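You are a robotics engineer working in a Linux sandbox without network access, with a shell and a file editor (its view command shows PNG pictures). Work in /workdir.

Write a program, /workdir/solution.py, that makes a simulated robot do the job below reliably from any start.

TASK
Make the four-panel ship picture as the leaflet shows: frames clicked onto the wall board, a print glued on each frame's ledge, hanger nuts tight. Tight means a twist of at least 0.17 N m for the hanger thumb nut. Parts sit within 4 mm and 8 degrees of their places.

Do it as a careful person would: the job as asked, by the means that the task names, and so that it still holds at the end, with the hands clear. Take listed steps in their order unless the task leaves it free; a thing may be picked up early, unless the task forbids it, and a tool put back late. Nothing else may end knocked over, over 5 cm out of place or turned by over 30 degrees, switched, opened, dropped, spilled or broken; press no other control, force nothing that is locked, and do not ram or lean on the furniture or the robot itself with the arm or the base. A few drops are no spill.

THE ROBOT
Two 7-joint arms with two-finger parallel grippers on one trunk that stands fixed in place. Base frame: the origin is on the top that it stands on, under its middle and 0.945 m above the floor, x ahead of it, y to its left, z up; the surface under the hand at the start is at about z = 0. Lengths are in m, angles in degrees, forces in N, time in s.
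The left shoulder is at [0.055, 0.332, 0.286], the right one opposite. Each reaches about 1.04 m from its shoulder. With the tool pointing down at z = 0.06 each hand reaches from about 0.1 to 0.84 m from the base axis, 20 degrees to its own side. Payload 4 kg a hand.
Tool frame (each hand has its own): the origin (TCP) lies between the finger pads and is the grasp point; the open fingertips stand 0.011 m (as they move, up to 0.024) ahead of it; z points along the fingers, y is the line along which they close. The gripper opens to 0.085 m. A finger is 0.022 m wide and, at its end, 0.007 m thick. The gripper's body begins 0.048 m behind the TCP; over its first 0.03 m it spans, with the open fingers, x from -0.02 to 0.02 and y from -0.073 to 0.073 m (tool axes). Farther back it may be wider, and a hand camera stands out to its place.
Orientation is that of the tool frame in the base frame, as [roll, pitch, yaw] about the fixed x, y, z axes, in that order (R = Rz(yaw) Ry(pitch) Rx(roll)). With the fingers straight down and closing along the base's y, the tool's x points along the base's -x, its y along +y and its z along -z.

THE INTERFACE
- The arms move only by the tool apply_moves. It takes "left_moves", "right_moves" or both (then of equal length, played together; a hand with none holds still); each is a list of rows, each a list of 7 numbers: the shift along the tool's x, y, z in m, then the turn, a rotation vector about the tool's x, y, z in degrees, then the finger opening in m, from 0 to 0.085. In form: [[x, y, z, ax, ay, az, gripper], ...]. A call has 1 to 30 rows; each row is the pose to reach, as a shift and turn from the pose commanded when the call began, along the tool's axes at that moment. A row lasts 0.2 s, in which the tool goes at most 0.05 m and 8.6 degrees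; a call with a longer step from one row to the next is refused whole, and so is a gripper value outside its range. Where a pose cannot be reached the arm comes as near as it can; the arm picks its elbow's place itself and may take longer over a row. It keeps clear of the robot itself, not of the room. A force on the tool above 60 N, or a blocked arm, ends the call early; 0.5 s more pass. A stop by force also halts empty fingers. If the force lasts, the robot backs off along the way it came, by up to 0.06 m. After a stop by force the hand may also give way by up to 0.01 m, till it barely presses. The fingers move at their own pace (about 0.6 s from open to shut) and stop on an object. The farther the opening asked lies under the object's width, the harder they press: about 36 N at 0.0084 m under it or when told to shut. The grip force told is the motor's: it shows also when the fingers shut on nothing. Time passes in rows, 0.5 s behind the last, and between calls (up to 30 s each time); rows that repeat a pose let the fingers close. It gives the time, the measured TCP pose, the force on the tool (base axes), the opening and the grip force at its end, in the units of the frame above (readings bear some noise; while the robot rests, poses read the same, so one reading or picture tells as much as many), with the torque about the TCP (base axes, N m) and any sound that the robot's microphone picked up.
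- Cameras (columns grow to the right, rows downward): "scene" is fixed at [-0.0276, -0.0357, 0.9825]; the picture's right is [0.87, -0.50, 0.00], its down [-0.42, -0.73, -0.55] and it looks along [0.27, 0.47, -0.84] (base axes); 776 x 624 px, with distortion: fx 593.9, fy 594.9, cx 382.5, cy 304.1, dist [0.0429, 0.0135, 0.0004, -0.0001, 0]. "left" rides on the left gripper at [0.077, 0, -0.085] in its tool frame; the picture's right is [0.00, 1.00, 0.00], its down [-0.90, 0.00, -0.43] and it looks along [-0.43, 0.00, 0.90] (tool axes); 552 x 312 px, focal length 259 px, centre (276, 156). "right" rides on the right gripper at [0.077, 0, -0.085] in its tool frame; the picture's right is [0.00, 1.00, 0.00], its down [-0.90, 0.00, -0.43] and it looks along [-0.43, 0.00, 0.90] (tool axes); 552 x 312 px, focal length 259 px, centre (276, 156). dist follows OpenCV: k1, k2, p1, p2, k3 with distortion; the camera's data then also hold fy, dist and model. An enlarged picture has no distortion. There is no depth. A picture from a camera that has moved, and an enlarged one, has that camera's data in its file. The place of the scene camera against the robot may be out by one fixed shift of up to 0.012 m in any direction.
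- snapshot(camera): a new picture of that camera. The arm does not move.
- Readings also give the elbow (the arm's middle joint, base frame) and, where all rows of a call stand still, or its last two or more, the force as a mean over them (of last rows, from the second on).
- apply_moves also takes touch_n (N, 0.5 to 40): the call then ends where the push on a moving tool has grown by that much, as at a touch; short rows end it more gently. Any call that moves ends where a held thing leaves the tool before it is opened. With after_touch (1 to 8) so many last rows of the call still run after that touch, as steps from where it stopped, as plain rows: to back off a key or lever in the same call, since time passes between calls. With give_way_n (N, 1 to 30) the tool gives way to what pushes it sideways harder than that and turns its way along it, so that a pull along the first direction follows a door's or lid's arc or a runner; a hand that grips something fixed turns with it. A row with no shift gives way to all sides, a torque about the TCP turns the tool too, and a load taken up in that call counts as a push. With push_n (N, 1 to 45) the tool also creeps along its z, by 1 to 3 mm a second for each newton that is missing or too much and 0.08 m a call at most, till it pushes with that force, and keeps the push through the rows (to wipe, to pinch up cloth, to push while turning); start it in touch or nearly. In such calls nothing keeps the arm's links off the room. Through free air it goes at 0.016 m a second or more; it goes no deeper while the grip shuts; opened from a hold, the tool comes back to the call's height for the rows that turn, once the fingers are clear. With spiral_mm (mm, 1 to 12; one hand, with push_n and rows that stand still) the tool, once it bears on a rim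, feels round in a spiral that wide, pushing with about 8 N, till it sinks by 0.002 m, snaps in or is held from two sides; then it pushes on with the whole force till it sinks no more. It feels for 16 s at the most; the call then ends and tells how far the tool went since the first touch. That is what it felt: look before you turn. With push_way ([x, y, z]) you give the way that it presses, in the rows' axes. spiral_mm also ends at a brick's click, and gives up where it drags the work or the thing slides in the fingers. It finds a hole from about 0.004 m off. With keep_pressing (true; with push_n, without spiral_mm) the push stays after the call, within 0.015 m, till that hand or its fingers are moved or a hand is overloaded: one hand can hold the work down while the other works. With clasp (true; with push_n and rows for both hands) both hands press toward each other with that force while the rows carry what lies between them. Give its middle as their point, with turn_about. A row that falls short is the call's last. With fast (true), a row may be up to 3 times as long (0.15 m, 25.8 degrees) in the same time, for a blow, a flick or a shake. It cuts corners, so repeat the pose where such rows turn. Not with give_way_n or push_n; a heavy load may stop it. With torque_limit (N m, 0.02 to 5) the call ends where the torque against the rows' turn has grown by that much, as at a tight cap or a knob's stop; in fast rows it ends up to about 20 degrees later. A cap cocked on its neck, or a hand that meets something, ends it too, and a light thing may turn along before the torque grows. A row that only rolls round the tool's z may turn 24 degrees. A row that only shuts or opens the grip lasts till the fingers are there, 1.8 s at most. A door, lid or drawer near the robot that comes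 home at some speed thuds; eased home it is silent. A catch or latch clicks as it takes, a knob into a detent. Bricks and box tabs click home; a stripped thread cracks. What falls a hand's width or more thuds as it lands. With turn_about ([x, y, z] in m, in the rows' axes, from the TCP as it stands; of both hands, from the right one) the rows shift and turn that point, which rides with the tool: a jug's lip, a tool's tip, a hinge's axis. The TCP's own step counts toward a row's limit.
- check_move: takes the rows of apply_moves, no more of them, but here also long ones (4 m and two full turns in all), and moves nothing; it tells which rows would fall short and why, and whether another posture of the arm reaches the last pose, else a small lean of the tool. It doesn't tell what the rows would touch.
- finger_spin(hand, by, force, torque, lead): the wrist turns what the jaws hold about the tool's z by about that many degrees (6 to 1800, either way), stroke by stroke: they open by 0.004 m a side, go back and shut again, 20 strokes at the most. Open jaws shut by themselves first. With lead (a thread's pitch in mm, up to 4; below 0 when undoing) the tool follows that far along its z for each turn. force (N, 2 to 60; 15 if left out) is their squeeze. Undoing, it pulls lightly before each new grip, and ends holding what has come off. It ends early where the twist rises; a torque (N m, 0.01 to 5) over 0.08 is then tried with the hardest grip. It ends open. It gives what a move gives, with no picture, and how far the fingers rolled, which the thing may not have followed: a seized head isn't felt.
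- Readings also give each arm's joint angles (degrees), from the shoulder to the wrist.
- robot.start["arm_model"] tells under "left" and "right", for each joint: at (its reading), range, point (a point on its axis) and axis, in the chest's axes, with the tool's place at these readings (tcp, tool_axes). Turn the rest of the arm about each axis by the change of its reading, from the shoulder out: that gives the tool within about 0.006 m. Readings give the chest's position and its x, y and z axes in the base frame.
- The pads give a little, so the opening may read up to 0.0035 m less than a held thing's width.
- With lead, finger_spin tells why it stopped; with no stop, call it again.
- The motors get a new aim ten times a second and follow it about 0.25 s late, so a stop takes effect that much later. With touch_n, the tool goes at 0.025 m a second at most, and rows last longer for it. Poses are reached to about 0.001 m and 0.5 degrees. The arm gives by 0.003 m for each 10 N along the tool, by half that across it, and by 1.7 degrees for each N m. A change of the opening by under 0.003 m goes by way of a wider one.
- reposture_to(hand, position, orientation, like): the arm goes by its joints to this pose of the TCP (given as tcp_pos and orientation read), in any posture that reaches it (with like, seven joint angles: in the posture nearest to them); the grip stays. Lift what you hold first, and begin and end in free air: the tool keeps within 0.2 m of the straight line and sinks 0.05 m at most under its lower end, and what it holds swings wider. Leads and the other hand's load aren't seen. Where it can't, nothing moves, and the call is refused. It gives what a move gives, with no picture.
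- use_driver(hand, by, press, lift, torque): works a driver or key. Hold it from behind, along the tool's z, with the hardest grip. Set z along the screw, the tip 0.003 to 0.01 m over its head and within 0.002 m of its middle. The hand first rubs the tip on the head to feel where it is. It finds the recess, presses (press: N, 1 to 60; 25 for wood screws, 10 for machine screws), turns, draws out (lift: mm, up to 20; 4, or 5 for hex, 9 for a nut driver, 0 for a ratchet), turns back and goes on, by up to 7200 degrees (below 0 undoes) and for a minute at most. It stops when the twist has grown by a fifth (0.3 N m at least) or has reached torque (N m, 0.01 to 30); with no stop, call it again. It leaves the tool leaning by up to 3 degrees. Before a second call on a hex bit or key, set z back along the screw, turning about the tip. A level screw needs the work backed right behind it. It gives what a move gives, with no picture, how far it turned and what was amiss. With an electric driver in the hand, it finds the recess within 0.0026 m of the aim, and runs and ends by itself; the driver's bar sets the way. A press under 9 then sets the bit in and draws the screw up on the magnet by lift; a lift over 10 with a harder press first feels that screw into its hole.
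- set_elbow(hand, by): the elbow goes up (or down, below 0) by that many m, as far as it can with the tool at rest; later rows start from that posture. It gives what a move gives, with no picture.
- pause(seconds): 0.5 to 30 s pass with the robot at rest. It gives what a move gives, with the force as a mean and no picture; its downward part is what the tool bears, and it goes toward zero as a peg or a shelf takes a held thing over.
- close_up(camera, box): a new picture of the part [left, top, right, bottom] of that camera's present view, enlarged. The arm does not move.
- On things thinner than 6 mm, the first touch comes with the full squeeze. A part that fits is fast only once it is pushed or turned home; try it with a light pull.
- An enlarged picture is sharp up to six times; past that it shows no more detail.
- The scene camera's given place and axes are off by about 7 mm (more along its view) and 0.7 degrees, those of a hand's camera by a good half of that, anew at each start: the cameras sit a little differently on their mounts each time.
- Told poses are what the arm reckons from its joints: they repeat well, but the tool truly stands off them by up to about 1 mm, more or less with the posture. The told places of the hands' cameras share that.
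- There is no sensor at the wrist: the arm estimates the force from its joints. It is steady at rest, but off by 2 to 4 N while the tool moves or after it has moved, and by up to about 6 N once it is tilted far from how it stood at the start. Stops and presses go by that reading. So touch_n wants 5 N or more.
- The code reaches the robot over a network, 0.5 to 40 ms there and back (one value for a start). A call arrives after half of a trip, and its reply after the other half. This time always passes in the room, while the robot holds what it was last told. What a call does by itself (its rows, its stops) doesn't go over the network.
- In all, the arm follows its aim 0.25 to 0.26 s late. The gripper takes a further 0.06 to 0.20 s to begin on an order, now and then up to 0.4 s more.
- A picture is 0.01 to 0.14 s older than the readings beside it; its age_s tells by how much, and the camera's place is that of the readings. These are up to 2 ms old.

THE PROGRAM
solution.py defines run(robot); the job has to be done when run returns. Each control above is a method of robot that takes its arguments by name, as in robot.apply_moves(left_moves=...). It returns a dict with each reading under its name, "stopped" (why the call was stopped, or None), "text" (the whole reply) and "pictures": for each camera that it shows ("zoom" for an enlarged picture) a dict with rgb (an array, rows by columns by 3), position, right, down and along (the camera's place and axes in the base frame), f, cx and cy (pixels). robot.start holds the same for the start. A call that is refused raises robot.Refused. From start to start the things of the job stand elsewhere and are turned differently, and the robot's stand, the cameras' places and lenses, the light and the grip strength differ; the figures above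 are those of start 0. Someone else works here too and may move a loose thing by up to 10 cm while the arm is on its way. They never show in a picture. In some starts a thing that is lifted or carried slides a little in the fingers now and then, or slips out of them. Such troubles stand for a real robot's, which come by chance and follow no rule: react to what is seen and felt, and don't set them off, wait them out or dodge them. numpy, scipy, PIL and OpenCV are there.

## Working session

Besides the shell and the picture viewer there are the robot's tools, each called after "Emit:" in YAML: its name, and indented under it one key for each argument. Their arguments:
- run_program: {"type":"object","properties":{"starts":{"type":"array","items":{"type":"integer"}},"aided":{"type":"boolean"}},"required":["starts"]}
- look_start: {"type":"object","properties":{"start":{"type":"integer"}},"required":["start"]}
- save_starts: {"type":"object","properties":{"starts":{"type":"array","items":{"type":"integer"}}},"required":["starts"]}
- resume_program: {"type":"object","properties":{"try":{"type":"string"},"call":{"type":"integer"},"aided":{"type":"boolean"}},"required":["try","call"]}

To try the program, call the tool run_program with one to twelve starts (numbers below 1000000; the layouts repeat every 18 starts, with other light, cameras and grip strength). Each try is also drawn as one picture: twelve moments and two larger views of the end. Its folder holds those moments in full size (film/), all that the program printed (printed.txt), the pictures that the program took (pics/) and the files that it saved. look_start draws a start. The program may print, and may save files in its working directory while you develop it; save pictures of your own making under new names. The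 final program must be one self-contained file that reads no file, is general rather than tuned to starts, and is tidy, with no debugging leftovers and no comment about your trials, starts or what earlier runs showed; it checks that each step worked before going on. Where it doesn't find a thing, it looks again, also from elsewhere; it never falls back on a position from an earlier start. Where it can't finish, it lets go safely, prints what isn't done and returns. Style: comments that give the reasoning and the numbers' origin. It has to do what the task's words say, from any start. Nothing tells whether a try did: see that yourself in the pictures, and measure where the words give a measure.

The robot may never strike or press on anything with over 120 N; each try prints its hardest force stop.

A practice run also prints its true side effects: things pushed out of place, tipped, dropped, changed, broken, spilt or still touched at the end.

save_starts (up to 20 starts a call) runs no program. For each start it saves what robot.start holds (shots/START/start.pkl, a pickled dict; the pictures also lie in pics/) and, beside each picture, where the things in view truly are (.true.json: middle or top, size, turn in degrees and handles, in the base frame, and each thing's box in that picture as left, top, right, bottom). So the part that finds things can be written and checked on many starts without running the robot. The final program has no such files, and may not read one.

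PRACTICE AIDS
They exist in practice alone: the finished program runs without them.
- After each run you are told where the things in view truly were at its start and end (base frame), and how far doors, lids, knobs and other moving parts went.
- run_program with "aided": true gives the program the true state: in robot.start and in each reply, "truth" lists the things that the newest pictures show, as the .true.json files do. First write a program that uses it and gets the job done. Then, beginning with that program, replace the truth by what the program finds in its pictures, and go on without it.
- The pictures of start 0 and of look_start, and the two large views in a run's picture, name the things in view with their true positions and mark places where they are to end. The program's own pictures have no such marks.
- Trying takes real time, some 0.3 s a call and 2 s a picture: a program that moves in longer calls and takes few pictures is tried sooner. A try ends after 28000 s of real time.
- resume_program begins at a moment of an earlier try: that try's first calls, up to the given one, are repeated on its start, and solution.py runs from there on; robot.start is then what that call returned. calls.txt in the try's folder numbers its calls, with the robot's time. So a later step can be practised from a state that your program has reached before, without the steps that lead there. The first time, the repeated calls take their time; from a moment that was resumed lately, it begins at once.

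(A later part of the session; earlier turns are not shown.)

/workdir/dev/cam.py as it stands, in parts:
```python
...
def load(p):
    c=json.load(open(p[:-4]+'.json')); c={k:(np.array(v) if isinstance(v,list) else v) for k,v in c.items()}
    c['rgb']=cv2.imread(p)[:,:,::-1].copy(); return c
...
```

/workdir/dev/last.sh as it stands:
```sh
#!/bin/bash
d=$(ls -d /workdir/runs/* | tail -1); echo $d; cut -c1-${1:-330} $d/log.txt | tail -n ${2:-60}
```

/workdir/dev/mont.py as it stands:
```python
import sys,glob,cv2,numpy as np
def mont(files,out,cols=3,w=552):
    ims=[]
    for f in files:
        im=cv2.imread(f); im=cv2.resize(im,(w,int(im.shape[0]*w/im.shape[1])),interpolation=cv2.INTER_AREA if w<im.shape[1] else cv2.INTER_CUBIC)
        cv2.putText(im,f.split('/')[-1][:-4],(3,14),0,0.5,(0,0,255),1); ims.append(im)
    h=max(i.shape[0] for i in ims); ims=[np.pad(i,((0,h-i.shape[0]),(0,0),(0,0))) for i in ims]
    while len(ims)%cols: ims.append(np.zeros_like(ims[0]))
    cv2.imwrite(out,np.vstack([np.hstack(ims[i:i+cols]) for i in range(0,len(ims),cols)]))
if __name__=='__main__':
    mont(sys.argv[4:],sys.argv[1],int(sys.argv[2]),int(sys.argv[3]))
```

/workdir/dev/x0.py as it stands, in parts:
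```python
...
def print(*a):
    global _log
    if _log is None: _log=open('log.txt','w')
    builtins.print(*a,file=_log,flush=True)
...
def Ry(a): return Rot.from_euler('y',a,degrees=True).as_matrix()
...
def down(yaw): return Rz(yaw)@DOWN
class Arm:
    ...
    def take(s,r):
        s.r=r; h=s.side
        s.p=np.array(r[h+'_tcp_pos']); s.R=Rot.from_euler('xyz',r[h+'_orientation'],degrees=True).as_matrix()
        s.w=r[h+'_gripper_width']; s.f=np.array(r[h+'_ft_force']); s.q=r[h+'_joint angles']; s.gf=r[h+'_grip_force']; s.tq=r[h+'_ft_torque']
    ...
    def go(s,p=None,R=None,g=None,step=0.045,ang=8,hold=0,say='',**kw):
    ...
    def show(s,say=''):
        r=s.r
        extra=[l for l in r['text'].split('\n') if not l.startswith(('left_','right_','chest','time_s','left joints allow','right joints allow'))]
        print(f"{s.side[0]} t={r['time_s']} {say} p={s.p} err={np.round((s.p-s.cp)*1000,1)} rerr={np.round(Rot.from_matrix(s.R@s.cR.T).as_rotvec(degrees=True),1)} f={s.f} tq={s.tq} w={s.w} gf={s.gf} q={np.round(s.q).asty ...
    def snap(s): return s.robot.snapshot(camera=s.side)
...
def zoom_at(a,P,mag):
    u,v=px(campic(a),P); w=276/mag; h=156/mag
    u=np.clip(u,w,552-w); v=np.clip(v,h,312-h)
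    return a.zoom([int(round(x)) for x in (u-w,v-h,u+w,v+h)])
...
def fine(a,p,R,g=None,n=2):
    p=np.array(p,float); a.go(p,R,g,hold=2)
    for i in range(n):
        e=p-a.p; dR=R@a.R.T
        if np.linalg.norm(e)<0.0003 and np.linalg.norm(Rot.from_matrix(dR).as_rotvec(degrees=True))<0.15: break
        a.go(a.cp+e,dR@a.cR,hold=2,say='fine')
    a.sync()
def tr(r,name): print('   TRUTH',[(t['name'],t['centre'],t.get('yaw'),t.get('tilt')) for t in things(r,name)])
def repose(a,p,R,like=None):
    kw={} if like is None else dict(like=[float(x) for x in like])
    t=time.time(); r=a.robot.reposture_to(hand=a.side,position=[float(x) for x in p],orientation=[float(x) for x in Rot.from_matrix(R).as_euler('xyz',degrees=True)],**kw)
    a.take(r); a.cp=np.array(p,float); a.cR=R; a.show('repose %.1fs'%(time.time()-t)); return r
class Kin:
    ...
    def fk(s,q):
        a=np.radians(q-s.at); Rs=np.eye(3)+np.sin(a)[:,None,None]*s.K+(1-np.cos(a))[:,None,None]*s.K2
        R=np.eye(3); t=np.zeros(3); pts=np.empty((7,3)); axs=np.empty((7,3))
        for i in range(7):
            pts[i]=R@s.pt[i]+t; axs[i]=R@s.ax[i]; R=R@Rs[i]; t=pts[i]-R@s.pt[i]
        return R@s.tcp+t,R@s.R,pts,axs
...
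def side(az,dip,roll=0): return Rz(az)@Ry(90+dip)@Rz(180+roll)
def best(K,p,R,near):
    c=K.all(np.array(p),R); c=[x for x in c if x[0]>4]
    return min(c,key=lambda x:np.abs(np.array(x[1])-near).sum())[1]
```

```bash
cd /workdir; dev/last.sh 260 32; d=$(ls -d runs/* | tail -1); python3 dev/mont.py v/m.png 4 480 $(ls $d/pics/*.png | grep -v 000_)
```

```text
/workdir/runs/006_start0
r t=6.1  [12 rows 4.2s] p=[ 0.371  -0.4488  0.3002] err=[1.  1.2 0.2] rerr=[-0.1  0.   0.1] f=[-0.2  1.   1. ] tq=[-0.07, -0.03, -0.04] w=0.085 gf=0.0 q=[-78, 44, -106, 102, 42, 93, 149] stop= []
l t=8.7  [10 rows 2.3s] p=[0.2274 0.8511 0.0696] err=[-0.6  0.1 -0.4] rerr=[0.1 0.  0.1] f=[0.  0.6 1.2] tq=[-0.08, 0.02, -0.1] w=0.085 gf=0.0 q=[-67, 46, 9, 83, -8, 51, -69] stop= []
l t=10.0  [4 rows 0.8s] p=[0.2285 0.8504 0.024 ] err=[ 0.5 -0.6  0.4] rerr=[0. 0. 0.] f=[-0.1 -0.8  0.9] tq=[0.05, -0.15, 0.0] w=0.085 gf=0.0 q=[-67, 50, 9, 85, -9, 45, -68] stop= []
l t=11.6  [1 rows 1.6s] p=[0.2285 0.8505 0.0241] err=[ 0.5 -0.5  0.5] rerr=[ 0.1 -0.1 -0. ] f=[-0.4  0.   0.3] tq=[-0.04, -0.19, 0.03] w=0.0729 gf=35.7 q=[-67, 50, 9, 85, -9, 45, -68] stop= []
l t=12.5  [2 rows 1.9s] p=[0.2285 0.8507 0.1012] err=[ 0.5 -0.3  1.2] rerr=[0. 0. 0.] f=[-0.4 -1.4 -0.8] tq=[0.3, -0.2, -0.15] w=0.0729 gf=35.6 q=[-66, 44, 10, 82, -8, 55, -68] stop= []
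l t=14.6  [8 rows 1.8s] p=[0.2997 0.6334 0.0562] err=[ 0.2 -0.1  1.2] rerr=[-0.1  0.1 -0.2] f=[-0.7 -0.7 -1. ] tq=[0.11, -0.15, -0.09] w=0.0729 gf=35.1 q=[-40, 34, 17, 117, -18, 32, -110] stop= []
l t=16.8  [9 rows 2.0s] p=[0.3001 0.6336 0.0384] err=[0.6 0.1 8.4] rerr=[ 0.2 -0.1  0.1] f=[ 1.1 -0.9  0.1] tq=[0.43, 0.07, -0.19] w=0.0729 gf=35.9 q=[-40, 36, 16, 118, -19, 28, -109] stop=stopped in row 8 (left hand): the force on the tool changed by as much 
l t=18.4  [5 rows 2.5s] p=[0.3001 0.6336 0.0384] err=[0. 0. 0.] rerr=[0. 0. 0.] f=[ 0.4 -2.5 14.8] tq=[0.15, -0.18, 0.15] w=0.0729 gf=35.9 q=[-40, 36, 16, 118, -19, 28, -109] stop= []
l t=19.7  [1 rows 1.3s] p=[0.2998 0.6335 0.0383] err=[-0.3 -0.1 -0.1] rerr=[ 0.   0.1 -0. ] f=[ 0.2 -0.3  1.3] tq=[0.17, -0.21, -0.06] w=0.0819 gf=0.0 q=[-40, 36, 16, 118, -20, 28, -109] stop= []
l t=21.4  [5 rows 1.4s] p=[0.2986 0.6337 0.2322] err=[-1.5  0.1 -6.2] rerr=[-0.2  0.1  0. ] f=[-0.7 -0.7  0.3] tq=[0.23, -0.25, -0.12] w=0.0846 gf=0.0 q=[-31, 16, 27, 104, -8, 62, -119] stop= []
l t=27.3 repose 3.8s p=[0.3139 0.1716 0.2233] err=[-0.5 -0.5  0. ] rerr=[-0.1  0.2 -0. ] f=[-1.5  0.9  0.4] tq=[-0.11, -0.14, -0.52] w=0.0846 gf=0.0 q=[86, 40, 1, 125, 52, 84, -168] stop= []
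l t=29.1  [6 rows 2.1s] p=[0.3146 0.1725 0.0729] err=[ 0.2  0.4 -0.4] rerr=[-0.1  0.1  0.1] f=[-1.7  0.  -0.1] tq=[0.02, -0.01, -0.39] w=0.0846 gf=0.1 q=[101, 66, 20, 121, 45, 57, -171] stop= []
l t=30.6  [5 rows 0.9s] p=[0.3809 0.2285 0.0502] err=[-0.1  0.5  0.2] rerr=[-0.1  0.2  0.1] f=[-2.2  1.9  2.9] tq=[-0.31, 0.14, -0.6] w=0.0846 gf=0.1 q=[102, 78, 36, 128, 49, 34, -171] stop= []
l t=31.9  [1 rows 0.9s] p=[0.3808 0.2284 0.0502] err=[-0.2  0.4  0.2] rerr=[-0.   0.2 -0.1] f=[-1.7  1.1  2.8] tq=[-0.12, 0.03, -0.49] w=0.0371 gf=0.6 q=[102, 78, 37, 128, 49, 34, -171] stop= []
   TRUTH [('small glue bottle', [0.381, 0.228, 0.063], -95.0, 0)]
l t=32.8  [1 rows 0.8s] p=[0.3808 0.2283 0.0501] err=[-0.2  0.3  0.1] rerr=[-0.2  0.4 -0.2] f=[-1.9 -0.5  0.2] tq=[0.08, -0.16, -0.36] w=0.0371 gf=8.6 q=[102, 78, 37, 128, 49, 34, -171] stop= []
   TRUTH [('small glue bottle', [0.381, 0.228, 0.063], -95.0, 0)]
l t=34.4  [5 rows 1.6s] p=[0.3813 0.2287 0.2504] err=[0.3 0.7 0.4] rerr=[-0.2  0.2 -0.2] f=[-2.3  0.1 -0.7] tq=[-0.02, -0.14, -0.57] w=0.0371 gf=9.1 q=[107, 41, 48, 134, 56, 54, -151] stop= []
   TRUTH [('small glue bottle', [0.382, 0.229, 0.263], -95.0, 0)]
nozzle [ 7.24444370e-02  8.87188479e-18 -1.94114284e-02]
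```

View /workdir/v/m.png

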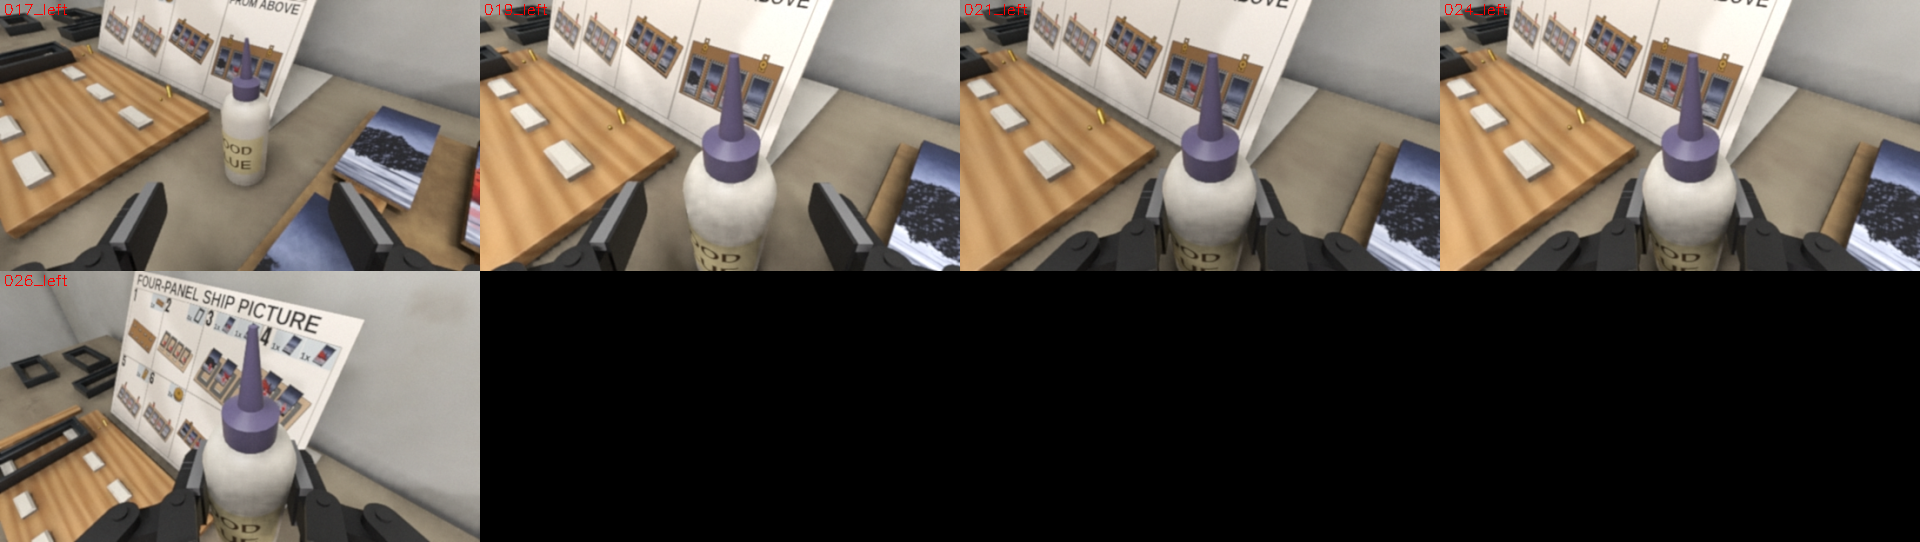

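```bash
cd /workdir; cat >> dev/x0.py <<'EOF'
def hops(a,K,q1,n,p=None,R=None):
    q0=np.array(a.q); q1=np.array(q1,float)
    for i in range(1,n+1):
        q=q0+(q1-q0)*i/n; pp,RR=K.fk(q)[:2]
        if i==n and p is not None: pp,RR=p,R
        repose(a,pp,RR,q)
EOF
cat dev/x0.py > solution.py; cat >> solution.py <<'EOF'
def run(robot):
    print(list(robot.start.keys()))
    st=pickle.load(open('/workdir/shots/0/start.pkl','rb'))
    robot.start={**robot.pause(seconds=.5),'arm_model':st['arm_model']}
    L=Arm(robot,'left'); R=Arm(robot,'right'); K=Kin(robot.start,'left'); L.g=.034
    Rg=side(40,15); nz=Rg.T@[0,0,.075]
    R2=side(140,30,180); T=np.array([.3,.6335+.0265,.031])
    p=T+[0,0,.15]-R2@nz
    hops(L,K,[60,10,0,110,50,70,-100],2)
    hops(L,K,best(K,p,R2,[-23,53,0,100,45,78,22]),4,p,R2); r=L.snap(); tr(r,'glue')
    fine(L,T+[0,0,.006]-R2@nz,R2,n=1); r=L.snap(); tr(r,'glue')
    zoom_at(L,T,3)
    r=robot.pause(seconds=3); L.take(r); L.show('pause'); zoom_at(L,T,3)
    for g in (.031,.028,.022):
        L.go(g=g,hold=3); zoom_at(L,T,3)
    L.go(g=.034); L.go(L.cp+[0,0,.03]); r=L.snap(); zoom_at(L,T,3); print([t['name'] for t in r['truth']])
    robot.snapshot(camera='scene')
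EOF
tail -3 runs/006_start0/calls.txt
```

```text
19 32.9 s snapshot
20 34.4 s apply_moves
21 34.4 s snapshot
```

Emit:
resume_program:
  try: "006_start0"
  call: 21
  aided: true

```text
start 0: the program ran to its end; ended at 61 s after 24 calls; force stops 0; side effects: sp glue is still touched; picture: runs/007_start0/film.png
truly, at the start (base frame, m): wall board middle [0.318, 0.5, 0.015], turned -90.0 degrees; rock print middle [0.482, 0.13, 0.021], turned -92.0 degrees; bow print middle [0.318, 0.135, 0.021], turned -92.0 degrees; stern print middle [0.479, 0.04, 0.021], turned -92.0 degrees; wave print middle [0.315, 0.045, 0.021], turned -92.0 degrees; brass wall hanger middle [0.133, 0.565, 0.002], turned 54.0 degrees; brass wall hanger middle [0.171, 0.74, 0.002], turned -70.0 degrees; small box frame middle [0.228, 0.851, 0.011], turned -123.0 degrees; small box frame middle [0.379, 0.996, 0.011], turned -2.0 degrees; small box frame middle [0.495, 0.797, 0.011], turned -86.0 degrees; small box frame middle [0.505, 0.951, 0.011], turned 4.0 degrees; hanger thumb nut middle [0.134, 0.235, 0.007], turned -34.0 degrees; hanger thumb nut middle [0.186, 0.298, 0.007], turned 174.0 degrees; print rest middle [0.398, 0.087, 0.009], turned -92.0 degrees; small glue bottle middle [0.381, 0.228, 0.063], turned -95.0 degrees; fourth turn button middle [0.336, -0.137, 0.026], turned to 0.0 degrees (shut 0.0, open 110.0)
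truly, at the end (base frame, m): wall board middle [0.318, 0.5, 0.015], turned -90.0 degrees; rock print middle [0.482, 0.13, 0.021], turned -92.0 degrees; bow print middle [0.325, 0.142, 0.021], turned -92.0 degrees; stern print middle [0.479, 0.04, 0.021], turned -92.0 degrees; wave print middle [0.315, 0.045, 0.021], turned -92.0 degrees; brass wall hanger middle [0.133, 0.565, 0.002], turned 54.0 degrees; brass wall hanger middle [0.171, 0.74, 0.002], turned -70.0 degrees; small box frame middle [0.299, 0.633, 0.025], turned -90.0 degrees; small box frame middle [0.379, 0.996, 0.011], turned -2.0 degrees; small box frame middle [0.495, 0.797, 0.011], turned -86.0 degrees; small box frame middle [0.505, 0.951, 0.011], turned 4.0 degrees; hanger thumb nut middle [0.134, 0.235, 0.007], turned -34.0 degrees; hanger thumb nut middle [0.186, 0.298, 0.007], turned 174.0 degrees; small glue bottle middle [0.265, 0.689, 0.112], turned -95.0 degrees; hanger rest middle [0.32, 0.732, 0.005], turned 0.0 degrees; first turn button middle [0.336, -0.323, 0.026], turned to 0.0 degrees (shut 0.0, open 110.0)
truly, parts that move: fourth turn button turns from 0 (shut) to 110 (open) degrees: 0 at the start, 0 to 0 on the way, 0 at the end; second turn button turns from 0 (shut) to 110 (open) degrees: 0 at the start, 0 to 0 on the way, 0 at the end; sixth turn button turns from 0 (shut) to 110 (open) degrees: 0 at the start, 0 to 0 on the way, 0 at the end; first turn button turns from 0 (shut) to 110 (open) degrees: 0 at the start, 0 to 0 on the way, 0 at the end
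```

```bash
cd /workdir; dev/last.sh 260 32; d=$(ls -d runs/* | tail -1); python3 dev/mont.py v/m.png 4 480 $(ls $d/pics/*.png | grep -v 000_ | tail -12)
```

```text
/workdir/runs/007_start0
['stopped', 'text', 'time_s', 'left_tcp_pos', 'left_orientation', 'left_ft_force', 'left_ft_torque', 'left_gripper_width', 'left_grip_force', 'left_joint angles', 'left_elbow', 'right_tcp_pos', 'right_orientation', 'right_ft_force', 'right_ft_torque', 'right_g
l t=37.4 repose 1.4s p=[0.4024 0.1784 0.236 ] err=[-0.4 -0.3  0.2] rerr=[-0.1 -0.2  0.3] f=[-1.5  0.5 -1.9] tq=[0.07, -0.3, -0.34] w=0.0371 gf=8.9 q=[82, 26, 23, 122, 54, 63, -126] stop= []
l t=39.4 repose 1.8s p=[0.4238 0.1438 0.328 ] err=[0.4 0.4 0.1] rerr=[0.1 0.2 0.1] f=[ 0.1  0.6 -2.1] tq=[-0.1, -0.18, -0.12] w=0.0371 gf=9.3 q=[59, 10, -1, 110, 50, 70, -100] stop= []
l t=41.9 repose 2.5s p=[0.4709 0.2959 0.3025] err=[ 0.3  0.6 -0.4] rerr=[ 0.1 -0.1 -0.1] f=[-1.3 -1.3 -0.5] tq=[0.13, -0.1, -0.2] w=0.0371 gf=9.4 q=[38, 17, 0, 109, 51, 73, -66] stop= []
l t=44.3 repose 1.7s p=[0.4549 0.4539 0.279 ] err=[-0.3 -0.1  0.1] rerr=[-0.1 -0.   0. ] f=[-1.5 -0.9 -0.3] tq=[0.11, -0.2, -0.36] w=0.0371 gf=9.3 q=[17, 23, 1, 107, 51, 76, -31] stop= []
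l t=46.7 repose 1.7s p=[0.3796 0.5956 0.2562] err=[0.3 0.5 0.3] rerr=[-0.  -0.   0.3] f=[-3.1 -1.9 -0.5] tq=[0.13, -0.3, -0.5] w=0.0371 gf=9.1 q=[-4, 30, 1, 105, 52, 79, 3] stop= []
l t=49.1 repose 2.4s p=[0.2591 0.6946 0.2341] err=[-0.3  0.5  0.1] rerr=[-0.  -0.   0.1] f=[-1.6  0.8  0.1] tq=[0.19, -0.07, -0.24] w=0.0371 gf=9.4 q=[-25, 36, 1, 104, 52, 81, 37] stop= []
   TRUTH [('small glue bottle', [0.265, 0.689, 0.226], -95.0, 135)]
l t=50.9  [6 rows 1.2s] p=[0.2591 0.6941 0.09  ] err=[-0.3  0.  -0. ] rerr=[-0.  -0.   0.1] f=[-2.1 -1.1  0.9] tq=[0.09, -0.31, -0.42] w=0.0371 gf=8.8 q=[-24, 53, 3, 106, 56, 69, 21] stop= []
   TRUTH [('small glue bottle', [0.266, 0.689, 0.082], -95.0, 135)]
l t=54.4 pause p=[0.2591 0.6942 0.0902] err=[0.  0.1 0.2] rerr=[0. 0. 0.] f=[-1.7 -0.7  0. ] tq=[0.16, -0.07, -0.35] w=0.0371 gf=9.4 q=[-24, 53, 3, 106, 56, 69, 21] stop= []
l t=56.0  [4 rows 0.9s] p=[0.259  0.6942 0.09  ] err=[-0.1  0.1  0. ] rerr=[0. 0. 0.] f=[-1.4  0.4 -0.1] tq=[0.06, -0.03, -0.23] w=0.0371 gf=20.1 q=[-24, 53, 3, 106, 56, 68, 21] stop= []
l t=57.3  [4 rows 0.7s] p=[0.259  0.6942 0.0897] err=[-0.1  0.1 -0.3] rerr=[0. 0. 0.] f=[-1.6  0.2  0.1] tq=[0.08, -0.07, -0.27] w=0.0371 gf=35.1 q=[-24, 53, 3, 106, 56, 68, 21] stop= []
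l t=58.6  [4 rows 0.8s] p=[0.259  0.6942 0.0898] err=[-0.1  0.1 -0.2] rerr=[0. 0. 0.] f=[-1.7  0.1  0.6] tq=[0.02, -0.11, -0.29] w=0.0371 gf=35.0 q=[-24, 53, 3, 106, 56, 68, 21] stop= []
l t=59.9  [1 rows 0.8s] p=[0.2589 0.6942 0.0895] err=[-0.2  0.1 -0.5] rerr=[0. 0. 0.] f=[-2.5  0.3  0.5] tq=[0.02, -0.15, -0.29] w=0.0371 gf=9.3 q=[-24, 53, 3, 106, 56, 68, 21] stop= []
l t=60.6  [1 rows 1.1s] p=[0.2587 0.6938 0.1199] err=[-0.4 -0.3 -0.1] rerr=[-0.  0. -0.] f=[-2.1  0.4 -0.6] tq=[0.01, -0.13, -0.18] w=0.0371 gf=9.4 q=[-24, 49, 3, 107, 55, 71, 24] stop= []
['wall board', 'rock print', 'bow print', 'stern print', 'wave print', 'brass wall hanger', 'brass wall hanger', 'small box frame', 'small box frame', 'small box frame', 'small box frame', 'hanger thumb nut', 'hanger thumb nut', 'small glue bottle', 'hanger re
```

View /workdir/v/m.png

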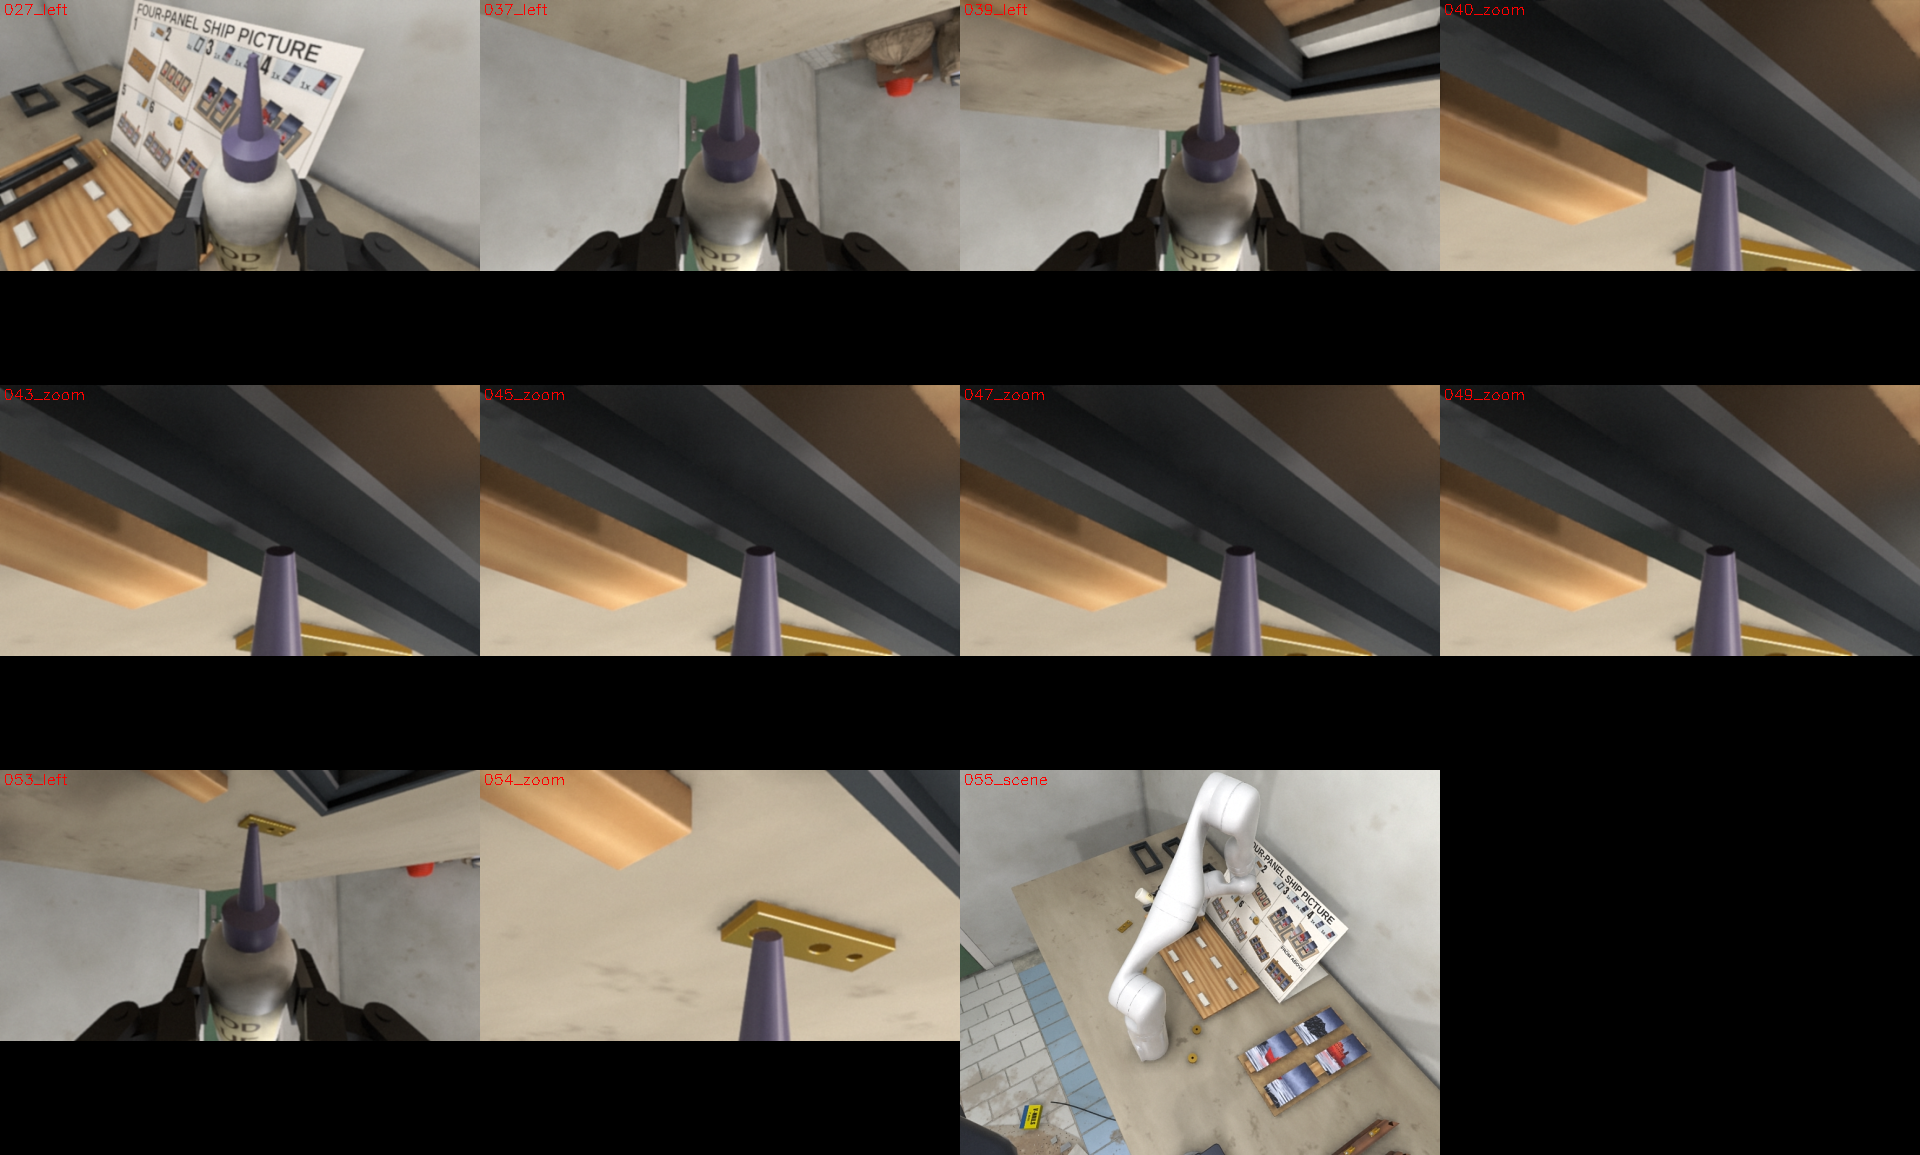

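```bash
cd /workdir; cat >> dev/x0.py <<'EOF'
def resume(robot,s=0):
    st=pickle.load(open(f'/workdir/shots/{s}/start.pkl','rb'))
    robot.start={**robot.pause(seconds=.5),'arm_model':st['arm_model']}
    return Arm(robot,'left'),Arm(robot,'right'),Kin(robot.start,'left'),Kin(robot.start,'right')
EOF
cat dev/x0.py > solution.py; cat >> solution.py <<'EOF'
def run(robot):
    L,R,K,KR=resume(robot); L.g=.034
    Rg=side(40,15); nz=Rg.T@[0,0,.075]
    R2=side(140,30,180); T=np.array([.3,.6335+.0265,.031])
    fine(L,T+[0,0,.004]-R2@nz,R2,n=1); zoom_at(L,T,3)
    for dz in (.002,0,-.002):
        L.go(T+[0,0,dz]-R2@nz,hold=8); r=zoom_at(L,T,3); tr(r,'glue')
    L.go(T+[0,0,.008]-R2@nz,hold=2); zoom_at(L,T,3)
    L.go(T+[0,0,0]-R2@nz,hold=2,g=.028); L.go(hold=15); zoom_at(L,T,3)
    L.go(T+[0,0,.008]-R2@nz,hold=2); zoom_at(L,T,3)
    L.go(T+[0,0,0]-R2@nz,hold=2)
    L.go(T+[0.03,0,0]-R2@nz,step=.002); zoom_at(L,T,2)
    L.go(g=.034); L.go(L.cp+[0,0,.01]); r=L.snap(); zoom_at(L,T,2); print([t['name'] for t in r['truth']])
EOF
tail -3 runs/007_start0/calls.txt
```

```text
43 60.6 s snapshot
44 60.6 s close_up
45 60.6 s snapshot
```

Emit:
resume_program:
  try: "007_start0"
  call: 44
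  aided: true

```text
start 0: the program ran to its end; ended at 85 s after 24 calls; force stops 0; side effects: sp glue is still touched; picture: runs/008_start0/film.png
truly, at the start (base frame, m): wall board middle [0.318, 0.5, 0.015], turned -90.0 degrees; rock print middle [0.482, 0.13, 0.021], turned -92.0 degrees; bow print middle [0.318, 0.135, 0.021], turned -92.0 degrees; stern print middle [0.479, 0.04, 0.021], turned -92.0 degrees; wave print middle [0.315, 0.045, 0.021], turned -92.0 degrees; brass wall hanger middle [0.133, 0.565, 0.002], turned 54.0 degrees; brass wall hanger middle [0.171, 0.74, 0.002], turned -70.0 degrees; small box frame middle [0.228, 0.851, 0.011], turned -123.0 degrees; small box frame middle [0.379, 0.996, 0.011], turned -2.0 degrees; small box frame middle [0.495, 0.797, 0.011], turned -86.0 degrees; small box frame middle [0.505, 0.951, 0.011], turned 4.0 degrees; hanger thumb nut middle [0.134, 0.235, 0.007], turned -34.0 degrees; hanger thumb nut middle [0.186, 0.298, 0.007], turned 174.0 degrees; print rest middle [0.398, 0.087, 0.009], turned -92.0 degrees; small glue bottle middle [0.381, 0.228, 0.063], turned -95.0 degrees; fourth turn button middle [0.336, -0.137, 0.026], turned to 0.0 degrees (shut 0.0, open 110.0)
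truly, at the end (base frame, m): wall board middle [0.318, 0.5, 0.015], turned -90.0 degrees; rock print middle [0.482, 0.13, 0.021], turned -92.0 degrees; bow print middle [0.325, 0.142, 0.021], turned -92.0 degrees; stern print middle [0.479, 0.04, 0.021], turned -92.0 degrees; wave print middle [0.315, 0.045, 0.021], turned -92.0 degrees; brass wall hanger middle [0.133, 0.565, 0.002], turned 54.0 degrees; brass wall hanger middle [0.171, 0.74, 0.002], turned -70.0 degrees; small box frame middle [0.299, 0.633, 0.025], turned -90.0 degrees; small box frame middle [0.379, 0.996, 0.011], turned -2.0 degrees; small box frame middle [0.495, 0.797, 0.011], turned -86.0 degrees; small box frame middle [0.505, 0.951, 0.011], turned 4.0 degrees; hanger thumb nut middle [0.134, 0.235, 0.007], turned -34.0 degrees; hanger thumb nut middle [0.186, 0.298, 0.007], turned 174.0 degrees; small glue bottle middle [0.296, 0.688, 0.086], turned -95.0 degrees; hanger rest middle [0.32, 0.732, 0.005], turned 0.0 degrees; first turn button middle [0.336, -0.323, 0.026], turned to 0.0 degrees (shut 0.0, open 110.0)
truly, parts that move: fourth turn button turns from 0 (shut) to 110 (open) degrees: 0 at the start, 0 to 0 on the way, 0 at the end; first turn button turns from 0 (shut) to 110 (open) degrees: 0 at the start, 0 to 0 on the way, 0 at the end; second turn button turns from 0 (shut) to 110 (open) degrees: 0 at the start, 0 to 0 on the way, 0 at the end
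```

```bash
cd /workdir; dev/last.sh 260 32; d=$(ls -d runs/* | tail -1); python3 dev/mont.py v/m.png 4 480 $(ls $d/pics/*.png | grep -v 000_ | tail -10)
```

```text
/workdir/runs/008_start0
l t=62.8  [3 rows 0.7s] p=[0.2599 0.6944 0.0879] err=[ 0.5  0.3 -0.1] rerr=[ 0. -0.  0.] f=[-2.6  0.5  2.2] tq=[-0.01, -0.51, -0.33] w=0.0371 gf=9.2 q=[-24, 53, 2, 106, 56, 69, 21] stop= []
l t=63.9 fine [3 rows 0.6s] p=[0.2598 0.6944 0.0878] err=[ 1.   0.6 -0.4] rerr=[ 0.  -0.   0.1] f=[-1.9  0.5  1.9] tq=[-0.03, -0.39, -0.23] w=0.0371 gf=9.0 q=[-24, 53, 2, 106, 56, 69, 21] stop= []
l t=66.2  [9 rows 1.1s] p=[0.2593 0.6935 0.0861] err=[-0.1 -0.6  0.1] rerr=[0. 0. 0.] f=[-0.9 -0.2  1.8] tq=[0.15, -0.34, -0.23] w=0.0371 gf=9.4 q=[-24, 54, 2, 106, 56, 69, 20] stop= []
   TRUTH [('small glue bottle', [0.266, 0.688, 0.078], -95.0, 135)]
l t=68.6  [9 rows 1.4s] p=[0.2594 0.6931 0.0846] err=[ 0.  -1.   0.6] rerr=[-0.1 -0.  -0.1] f=[-3.3 -2.6  2.2] tq=[0.09, -0.52, -0.65] w=0.0371 gf=9.0 q=[-24, 54, 2, 106, 56, 69, 20] stop= []
   TRUTH [('small glue bottle', [0.266, 0.688, 0.077], -95.0, 134)]
l t=70.9  [9 rows 1.5s] p=[0.2595 0.6933 0.0824] err=[ 0.1 -0.8  0.4] rerr=[-0.2 -0.1 -0.2] f=[-3.4 -0.3  3.6] tq=[-0.08, -0.43, -0.32] w=0.0371 gf=9.4 q=[-24, 54, 2, 106, 56, 68, 20] stop= []
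   TRUTH [('small glue bottle', [0.266, 0.688, 0.075], -96.0, 133)]
l t=72.0  [3 rows 0.7s] p=[0.2585 0.6938 0.0923] err=[-0.9 -0.3  0.3] rerr=[-0.  0.  0.] f=[-3.2  0.7  0.1] tq=[0.16, -0.35, -0.24] w=0.0371 gf=8.5 q=[-24, 53, 2, 106, 56, 69, 21] stop= []
l t=73.2  [3 rows 0.7s] p=[0.2585 0.6937 0.0841] err=[-0.9 -0.4  0.1] rerr=[-0.  0.  0.] f=[-1.4  0.2  2. ] tq=[0.08, -0.35, -0.08] w=0.0371 gf=33.8 q=[-24, 54, 2, 106, 56, 68, 20] stop= []
l t=76.9  [16 rows 2.0s] p=[0.2585 0.6937 0.0842] err=[-0.9 -0.4  0.2] rerr=[-0.  0.  0.] f=[-2.6  0.8  1.2] tq=[0.11, -0.37, -0.15] w=0.0371 gf=34.5 q=[-24, 54, 2, 106, 56, 68, 20] stop= []
l t=78.0  [3 rows 0.7s] p=[0.2586 0.6937 0.092 ] err=[-0.8 -0.4 -0. ] rerr=[-0.  0.  0.] f=[-2.3 -0.2  0.3] tq=[0.04, -0.38, -0.33] w=0.0371 gf=33.9 q=[-24, 53, 2, 106, 56, 69, 21] stop= []
l t=79.2  [3 rows 0.7s] p=[0.2588 0.6935 0.0843] err=[-0.6 -0.6  0.3] rerr=[-0.  0.  0.] f=[-2.4  0.4 -0.1] tq=[0.13, -0.17, -0.12] w=0.0371 gf=34.1 q=[-24, 54, 2, 106, 56, 68, 20] stop= []
l t=82.7  [15 rows 2.2s] p=[0.2884 0.6937 0.0842] err=[-1.  -0.4  0.2] rerr=[-0.  -0.  -0.1] f=[-2.1  0.7 -1.3] tq=[0.23, -0.07, -0.17] w=0.0371 gf=33.9 q=[-23, 55, 2, 101, 54, 72, 23] stop= []
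l t=84.0  [1 rows 0.9s] p=[0.2883 0.6938 0.084 ] err=[-1.1 -0.3 -0. ] rerr=[-0.  -0.  -0.1] f=[-2.   0.4 -0.4] tq=[0.24, -0.16, -0.23] w=0.0371 gf=9.0 q=[-23, 55, 2, 101, 54, 72, 23] stop= []
l t=84.7  [1 rows 1.1s] p=[0.2891 0.6933 0.0942] err=[-0.3 -0.8  0.2] rerr=[-0.  -0.  -0.1] f=[-1.3  0.1  0.5] tq=[0.18, -0.21, -0.14] w=0.0371 gf=9.3 q=[-23, 54, 1, 101, 54, 72, 24] stop= []
['wall board', 'rock print', 'bow print', 'stern print', 'wave print', 'brass wall hanger', 'brass wall hanger', 'small box frame', 'small box frame', 'small box frame', 'small box frame', 'hanger thumb nut', 'small glue bottle', 'hanger rest', 'first turn but
```

View /workdir/v/m.png

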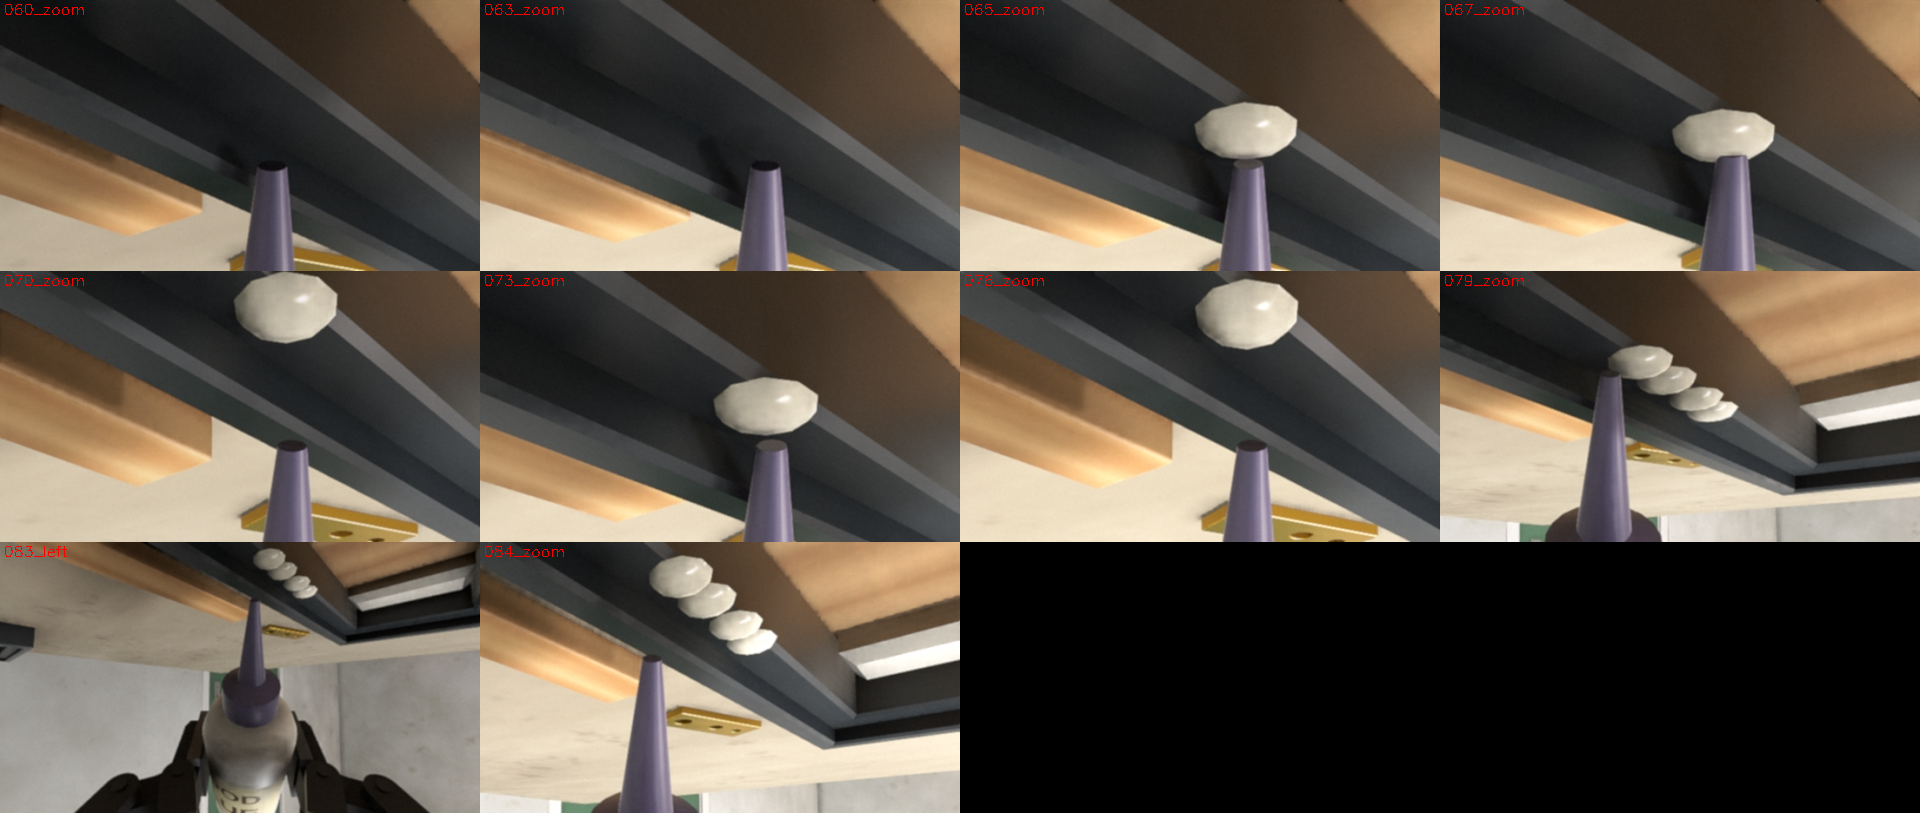

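```bash
cd /workdir
cat dev/x0.py > solution.py; cat >> solution.py <<'EOF'
def run(robot):
    L,R,K,KR=resume(robot); L.g=.030
    Rg=side(40,15); nz=Rg.T@[0,0,.075]
    R2=side(140,30,180); C=np.array([.3,.6335,.031])
    # other long ledge: height ramp from 4 mm above down to 1 mm below
    fine(L,C+[-.05,-.0265,.012]-R2@nz,R2,n=0)
    L.go(C+[-.05,-.0265,.004]-R2@nz,hold=2)
    for i in range(1,11):
        L.go(C+[-.05+.01*i,-.0265,.004-.0005*i]-R2@nz,step=.005)
    L.go(L.cp+[0,0,.01]); L.snap()
    L.go(L.cp+[0,0,.15])
    R.go([.3,0,.3]); R.go([.3,.35,.25],down(60)@Ry(-25)); 
    L.go(L.cp+[-.1,.1,.1])
    for i in range(8):
        zoom_at(R,C,4.5); r=robot.pause(seconds=30); r=robot.pause(seconds=30); print(r['time_s'])
EOF
tail -1 runs/008_start0/calls.txt
```

```text
68 84.7 s close_up
```

Emit:
resume_program:
  try: "008_start0"
  call: 67
  aided: true

```text
start 0: the program ran to its end; ended at 598 s after 43 calls; force stops 0; side effects: sp glue is still touched; picture: runs/009_start0/film.png
truly, at the start (base frame, m): wall board middle [0.318, 0.5, 0.015], turned -90.0 degrees; rock print middle [0.482, 0.13, 0.021], turned -92.0 degrees; bow print middle [0.318, 0.135, 0.021], turned -92.0 degrees; stern print middle [0.479, 0.04, 0.021], turned -92.0 degrees; wave print middle [0.315, 0.045, 0.021], turned -92.0 degrees; brass wall hanger middle [0.133, 0.565, 0.002], turned 54.0 degrees; brass wall hanger middle [0.171, 0.74, 0.002], turned -70.0 degrees; small box frame middle [0.228, 0.851, 0.011], turned -123.0 degrees; small box frame middle [0.379, 0.996, 0.011], turned -2.0 degrees; small box frame middle [0.495, 0.797, 0.011], turned -86.0 degrees; small box frame middle [0.505, 0.951, 0.011], turned 4.0 degrees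; hanger thumb nut middle [0.134, 0.235, 0.007], turned -34.0 degrees; hanger thumb nut middle [0.186, 0.298, 0.007], turned 174.0 degrees; print rest middle [0.398, 0.087, 0.009], turned -92.0 degrees; small glue bottle middle [0.381, 0.228, 0.063], turned -95.0 degrees; fourth turn button middle [0.336, -0.137, 0.026], turned to 0.0 degrees (shut 0.0, open 110.0)
truly, at the end (base frame, m): wall board middle [0.318, 0.5, 0.015], turned -90.0 degrees; rock print middle [0.482, 0.13, 0.021], turned -92.0 degrees; bow print middle [0.325, 0.142, 0.021], turned -92.0 degrees; stern print middle [0.479, 0.04, 0.021], turned -92.0 degrees; wave print middle [0.315, 0.045, 0.021], turned -92.0 degrees; brass wall hanger middle [0.133, 0.565, 0.002], turned 54.0 degrees; brass wall hanger middle [0.171, 0.74, 0.002], turned -70.0 degrees; small box frame middle [0.299, 0.633, 0.025], turned -90.0 degrees; small box frame middle [0.379, 0.996, 0.011], turned -2.0 degrees; small box frame middle [0.495, 0.797, 0.011], turned -86.0 degrees; small box frame middle [0.505, 0.951, 0.011], turned 4.0 degrees; hanger thumb nut middle [0.134, 0.235, 0.007], turned -34.0 degrees; hanger thumb nut middle [0.186, 0.298, 0.007], turned 174.0 degrees; small glue bottle middle [0.217, 0.736, 0.334], turned -96.0 degrees; ship picture leaflet middle [0.533, 0.455, 0.133], turned -90.0 degrees; hanger rest middle [0.32, 0.732, 0.005], turned 0.0 degrees
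truly, parts that move: fourth turn button turns from 0 (shut) to 110 (open) degrees: 0 at the start, 0 to 0 on the way, 0 at the end; first turn button turns from 0 (shut) to 110 (open) degrees: 0 at the start, 0 to 0 on the way, 0 at the end
```

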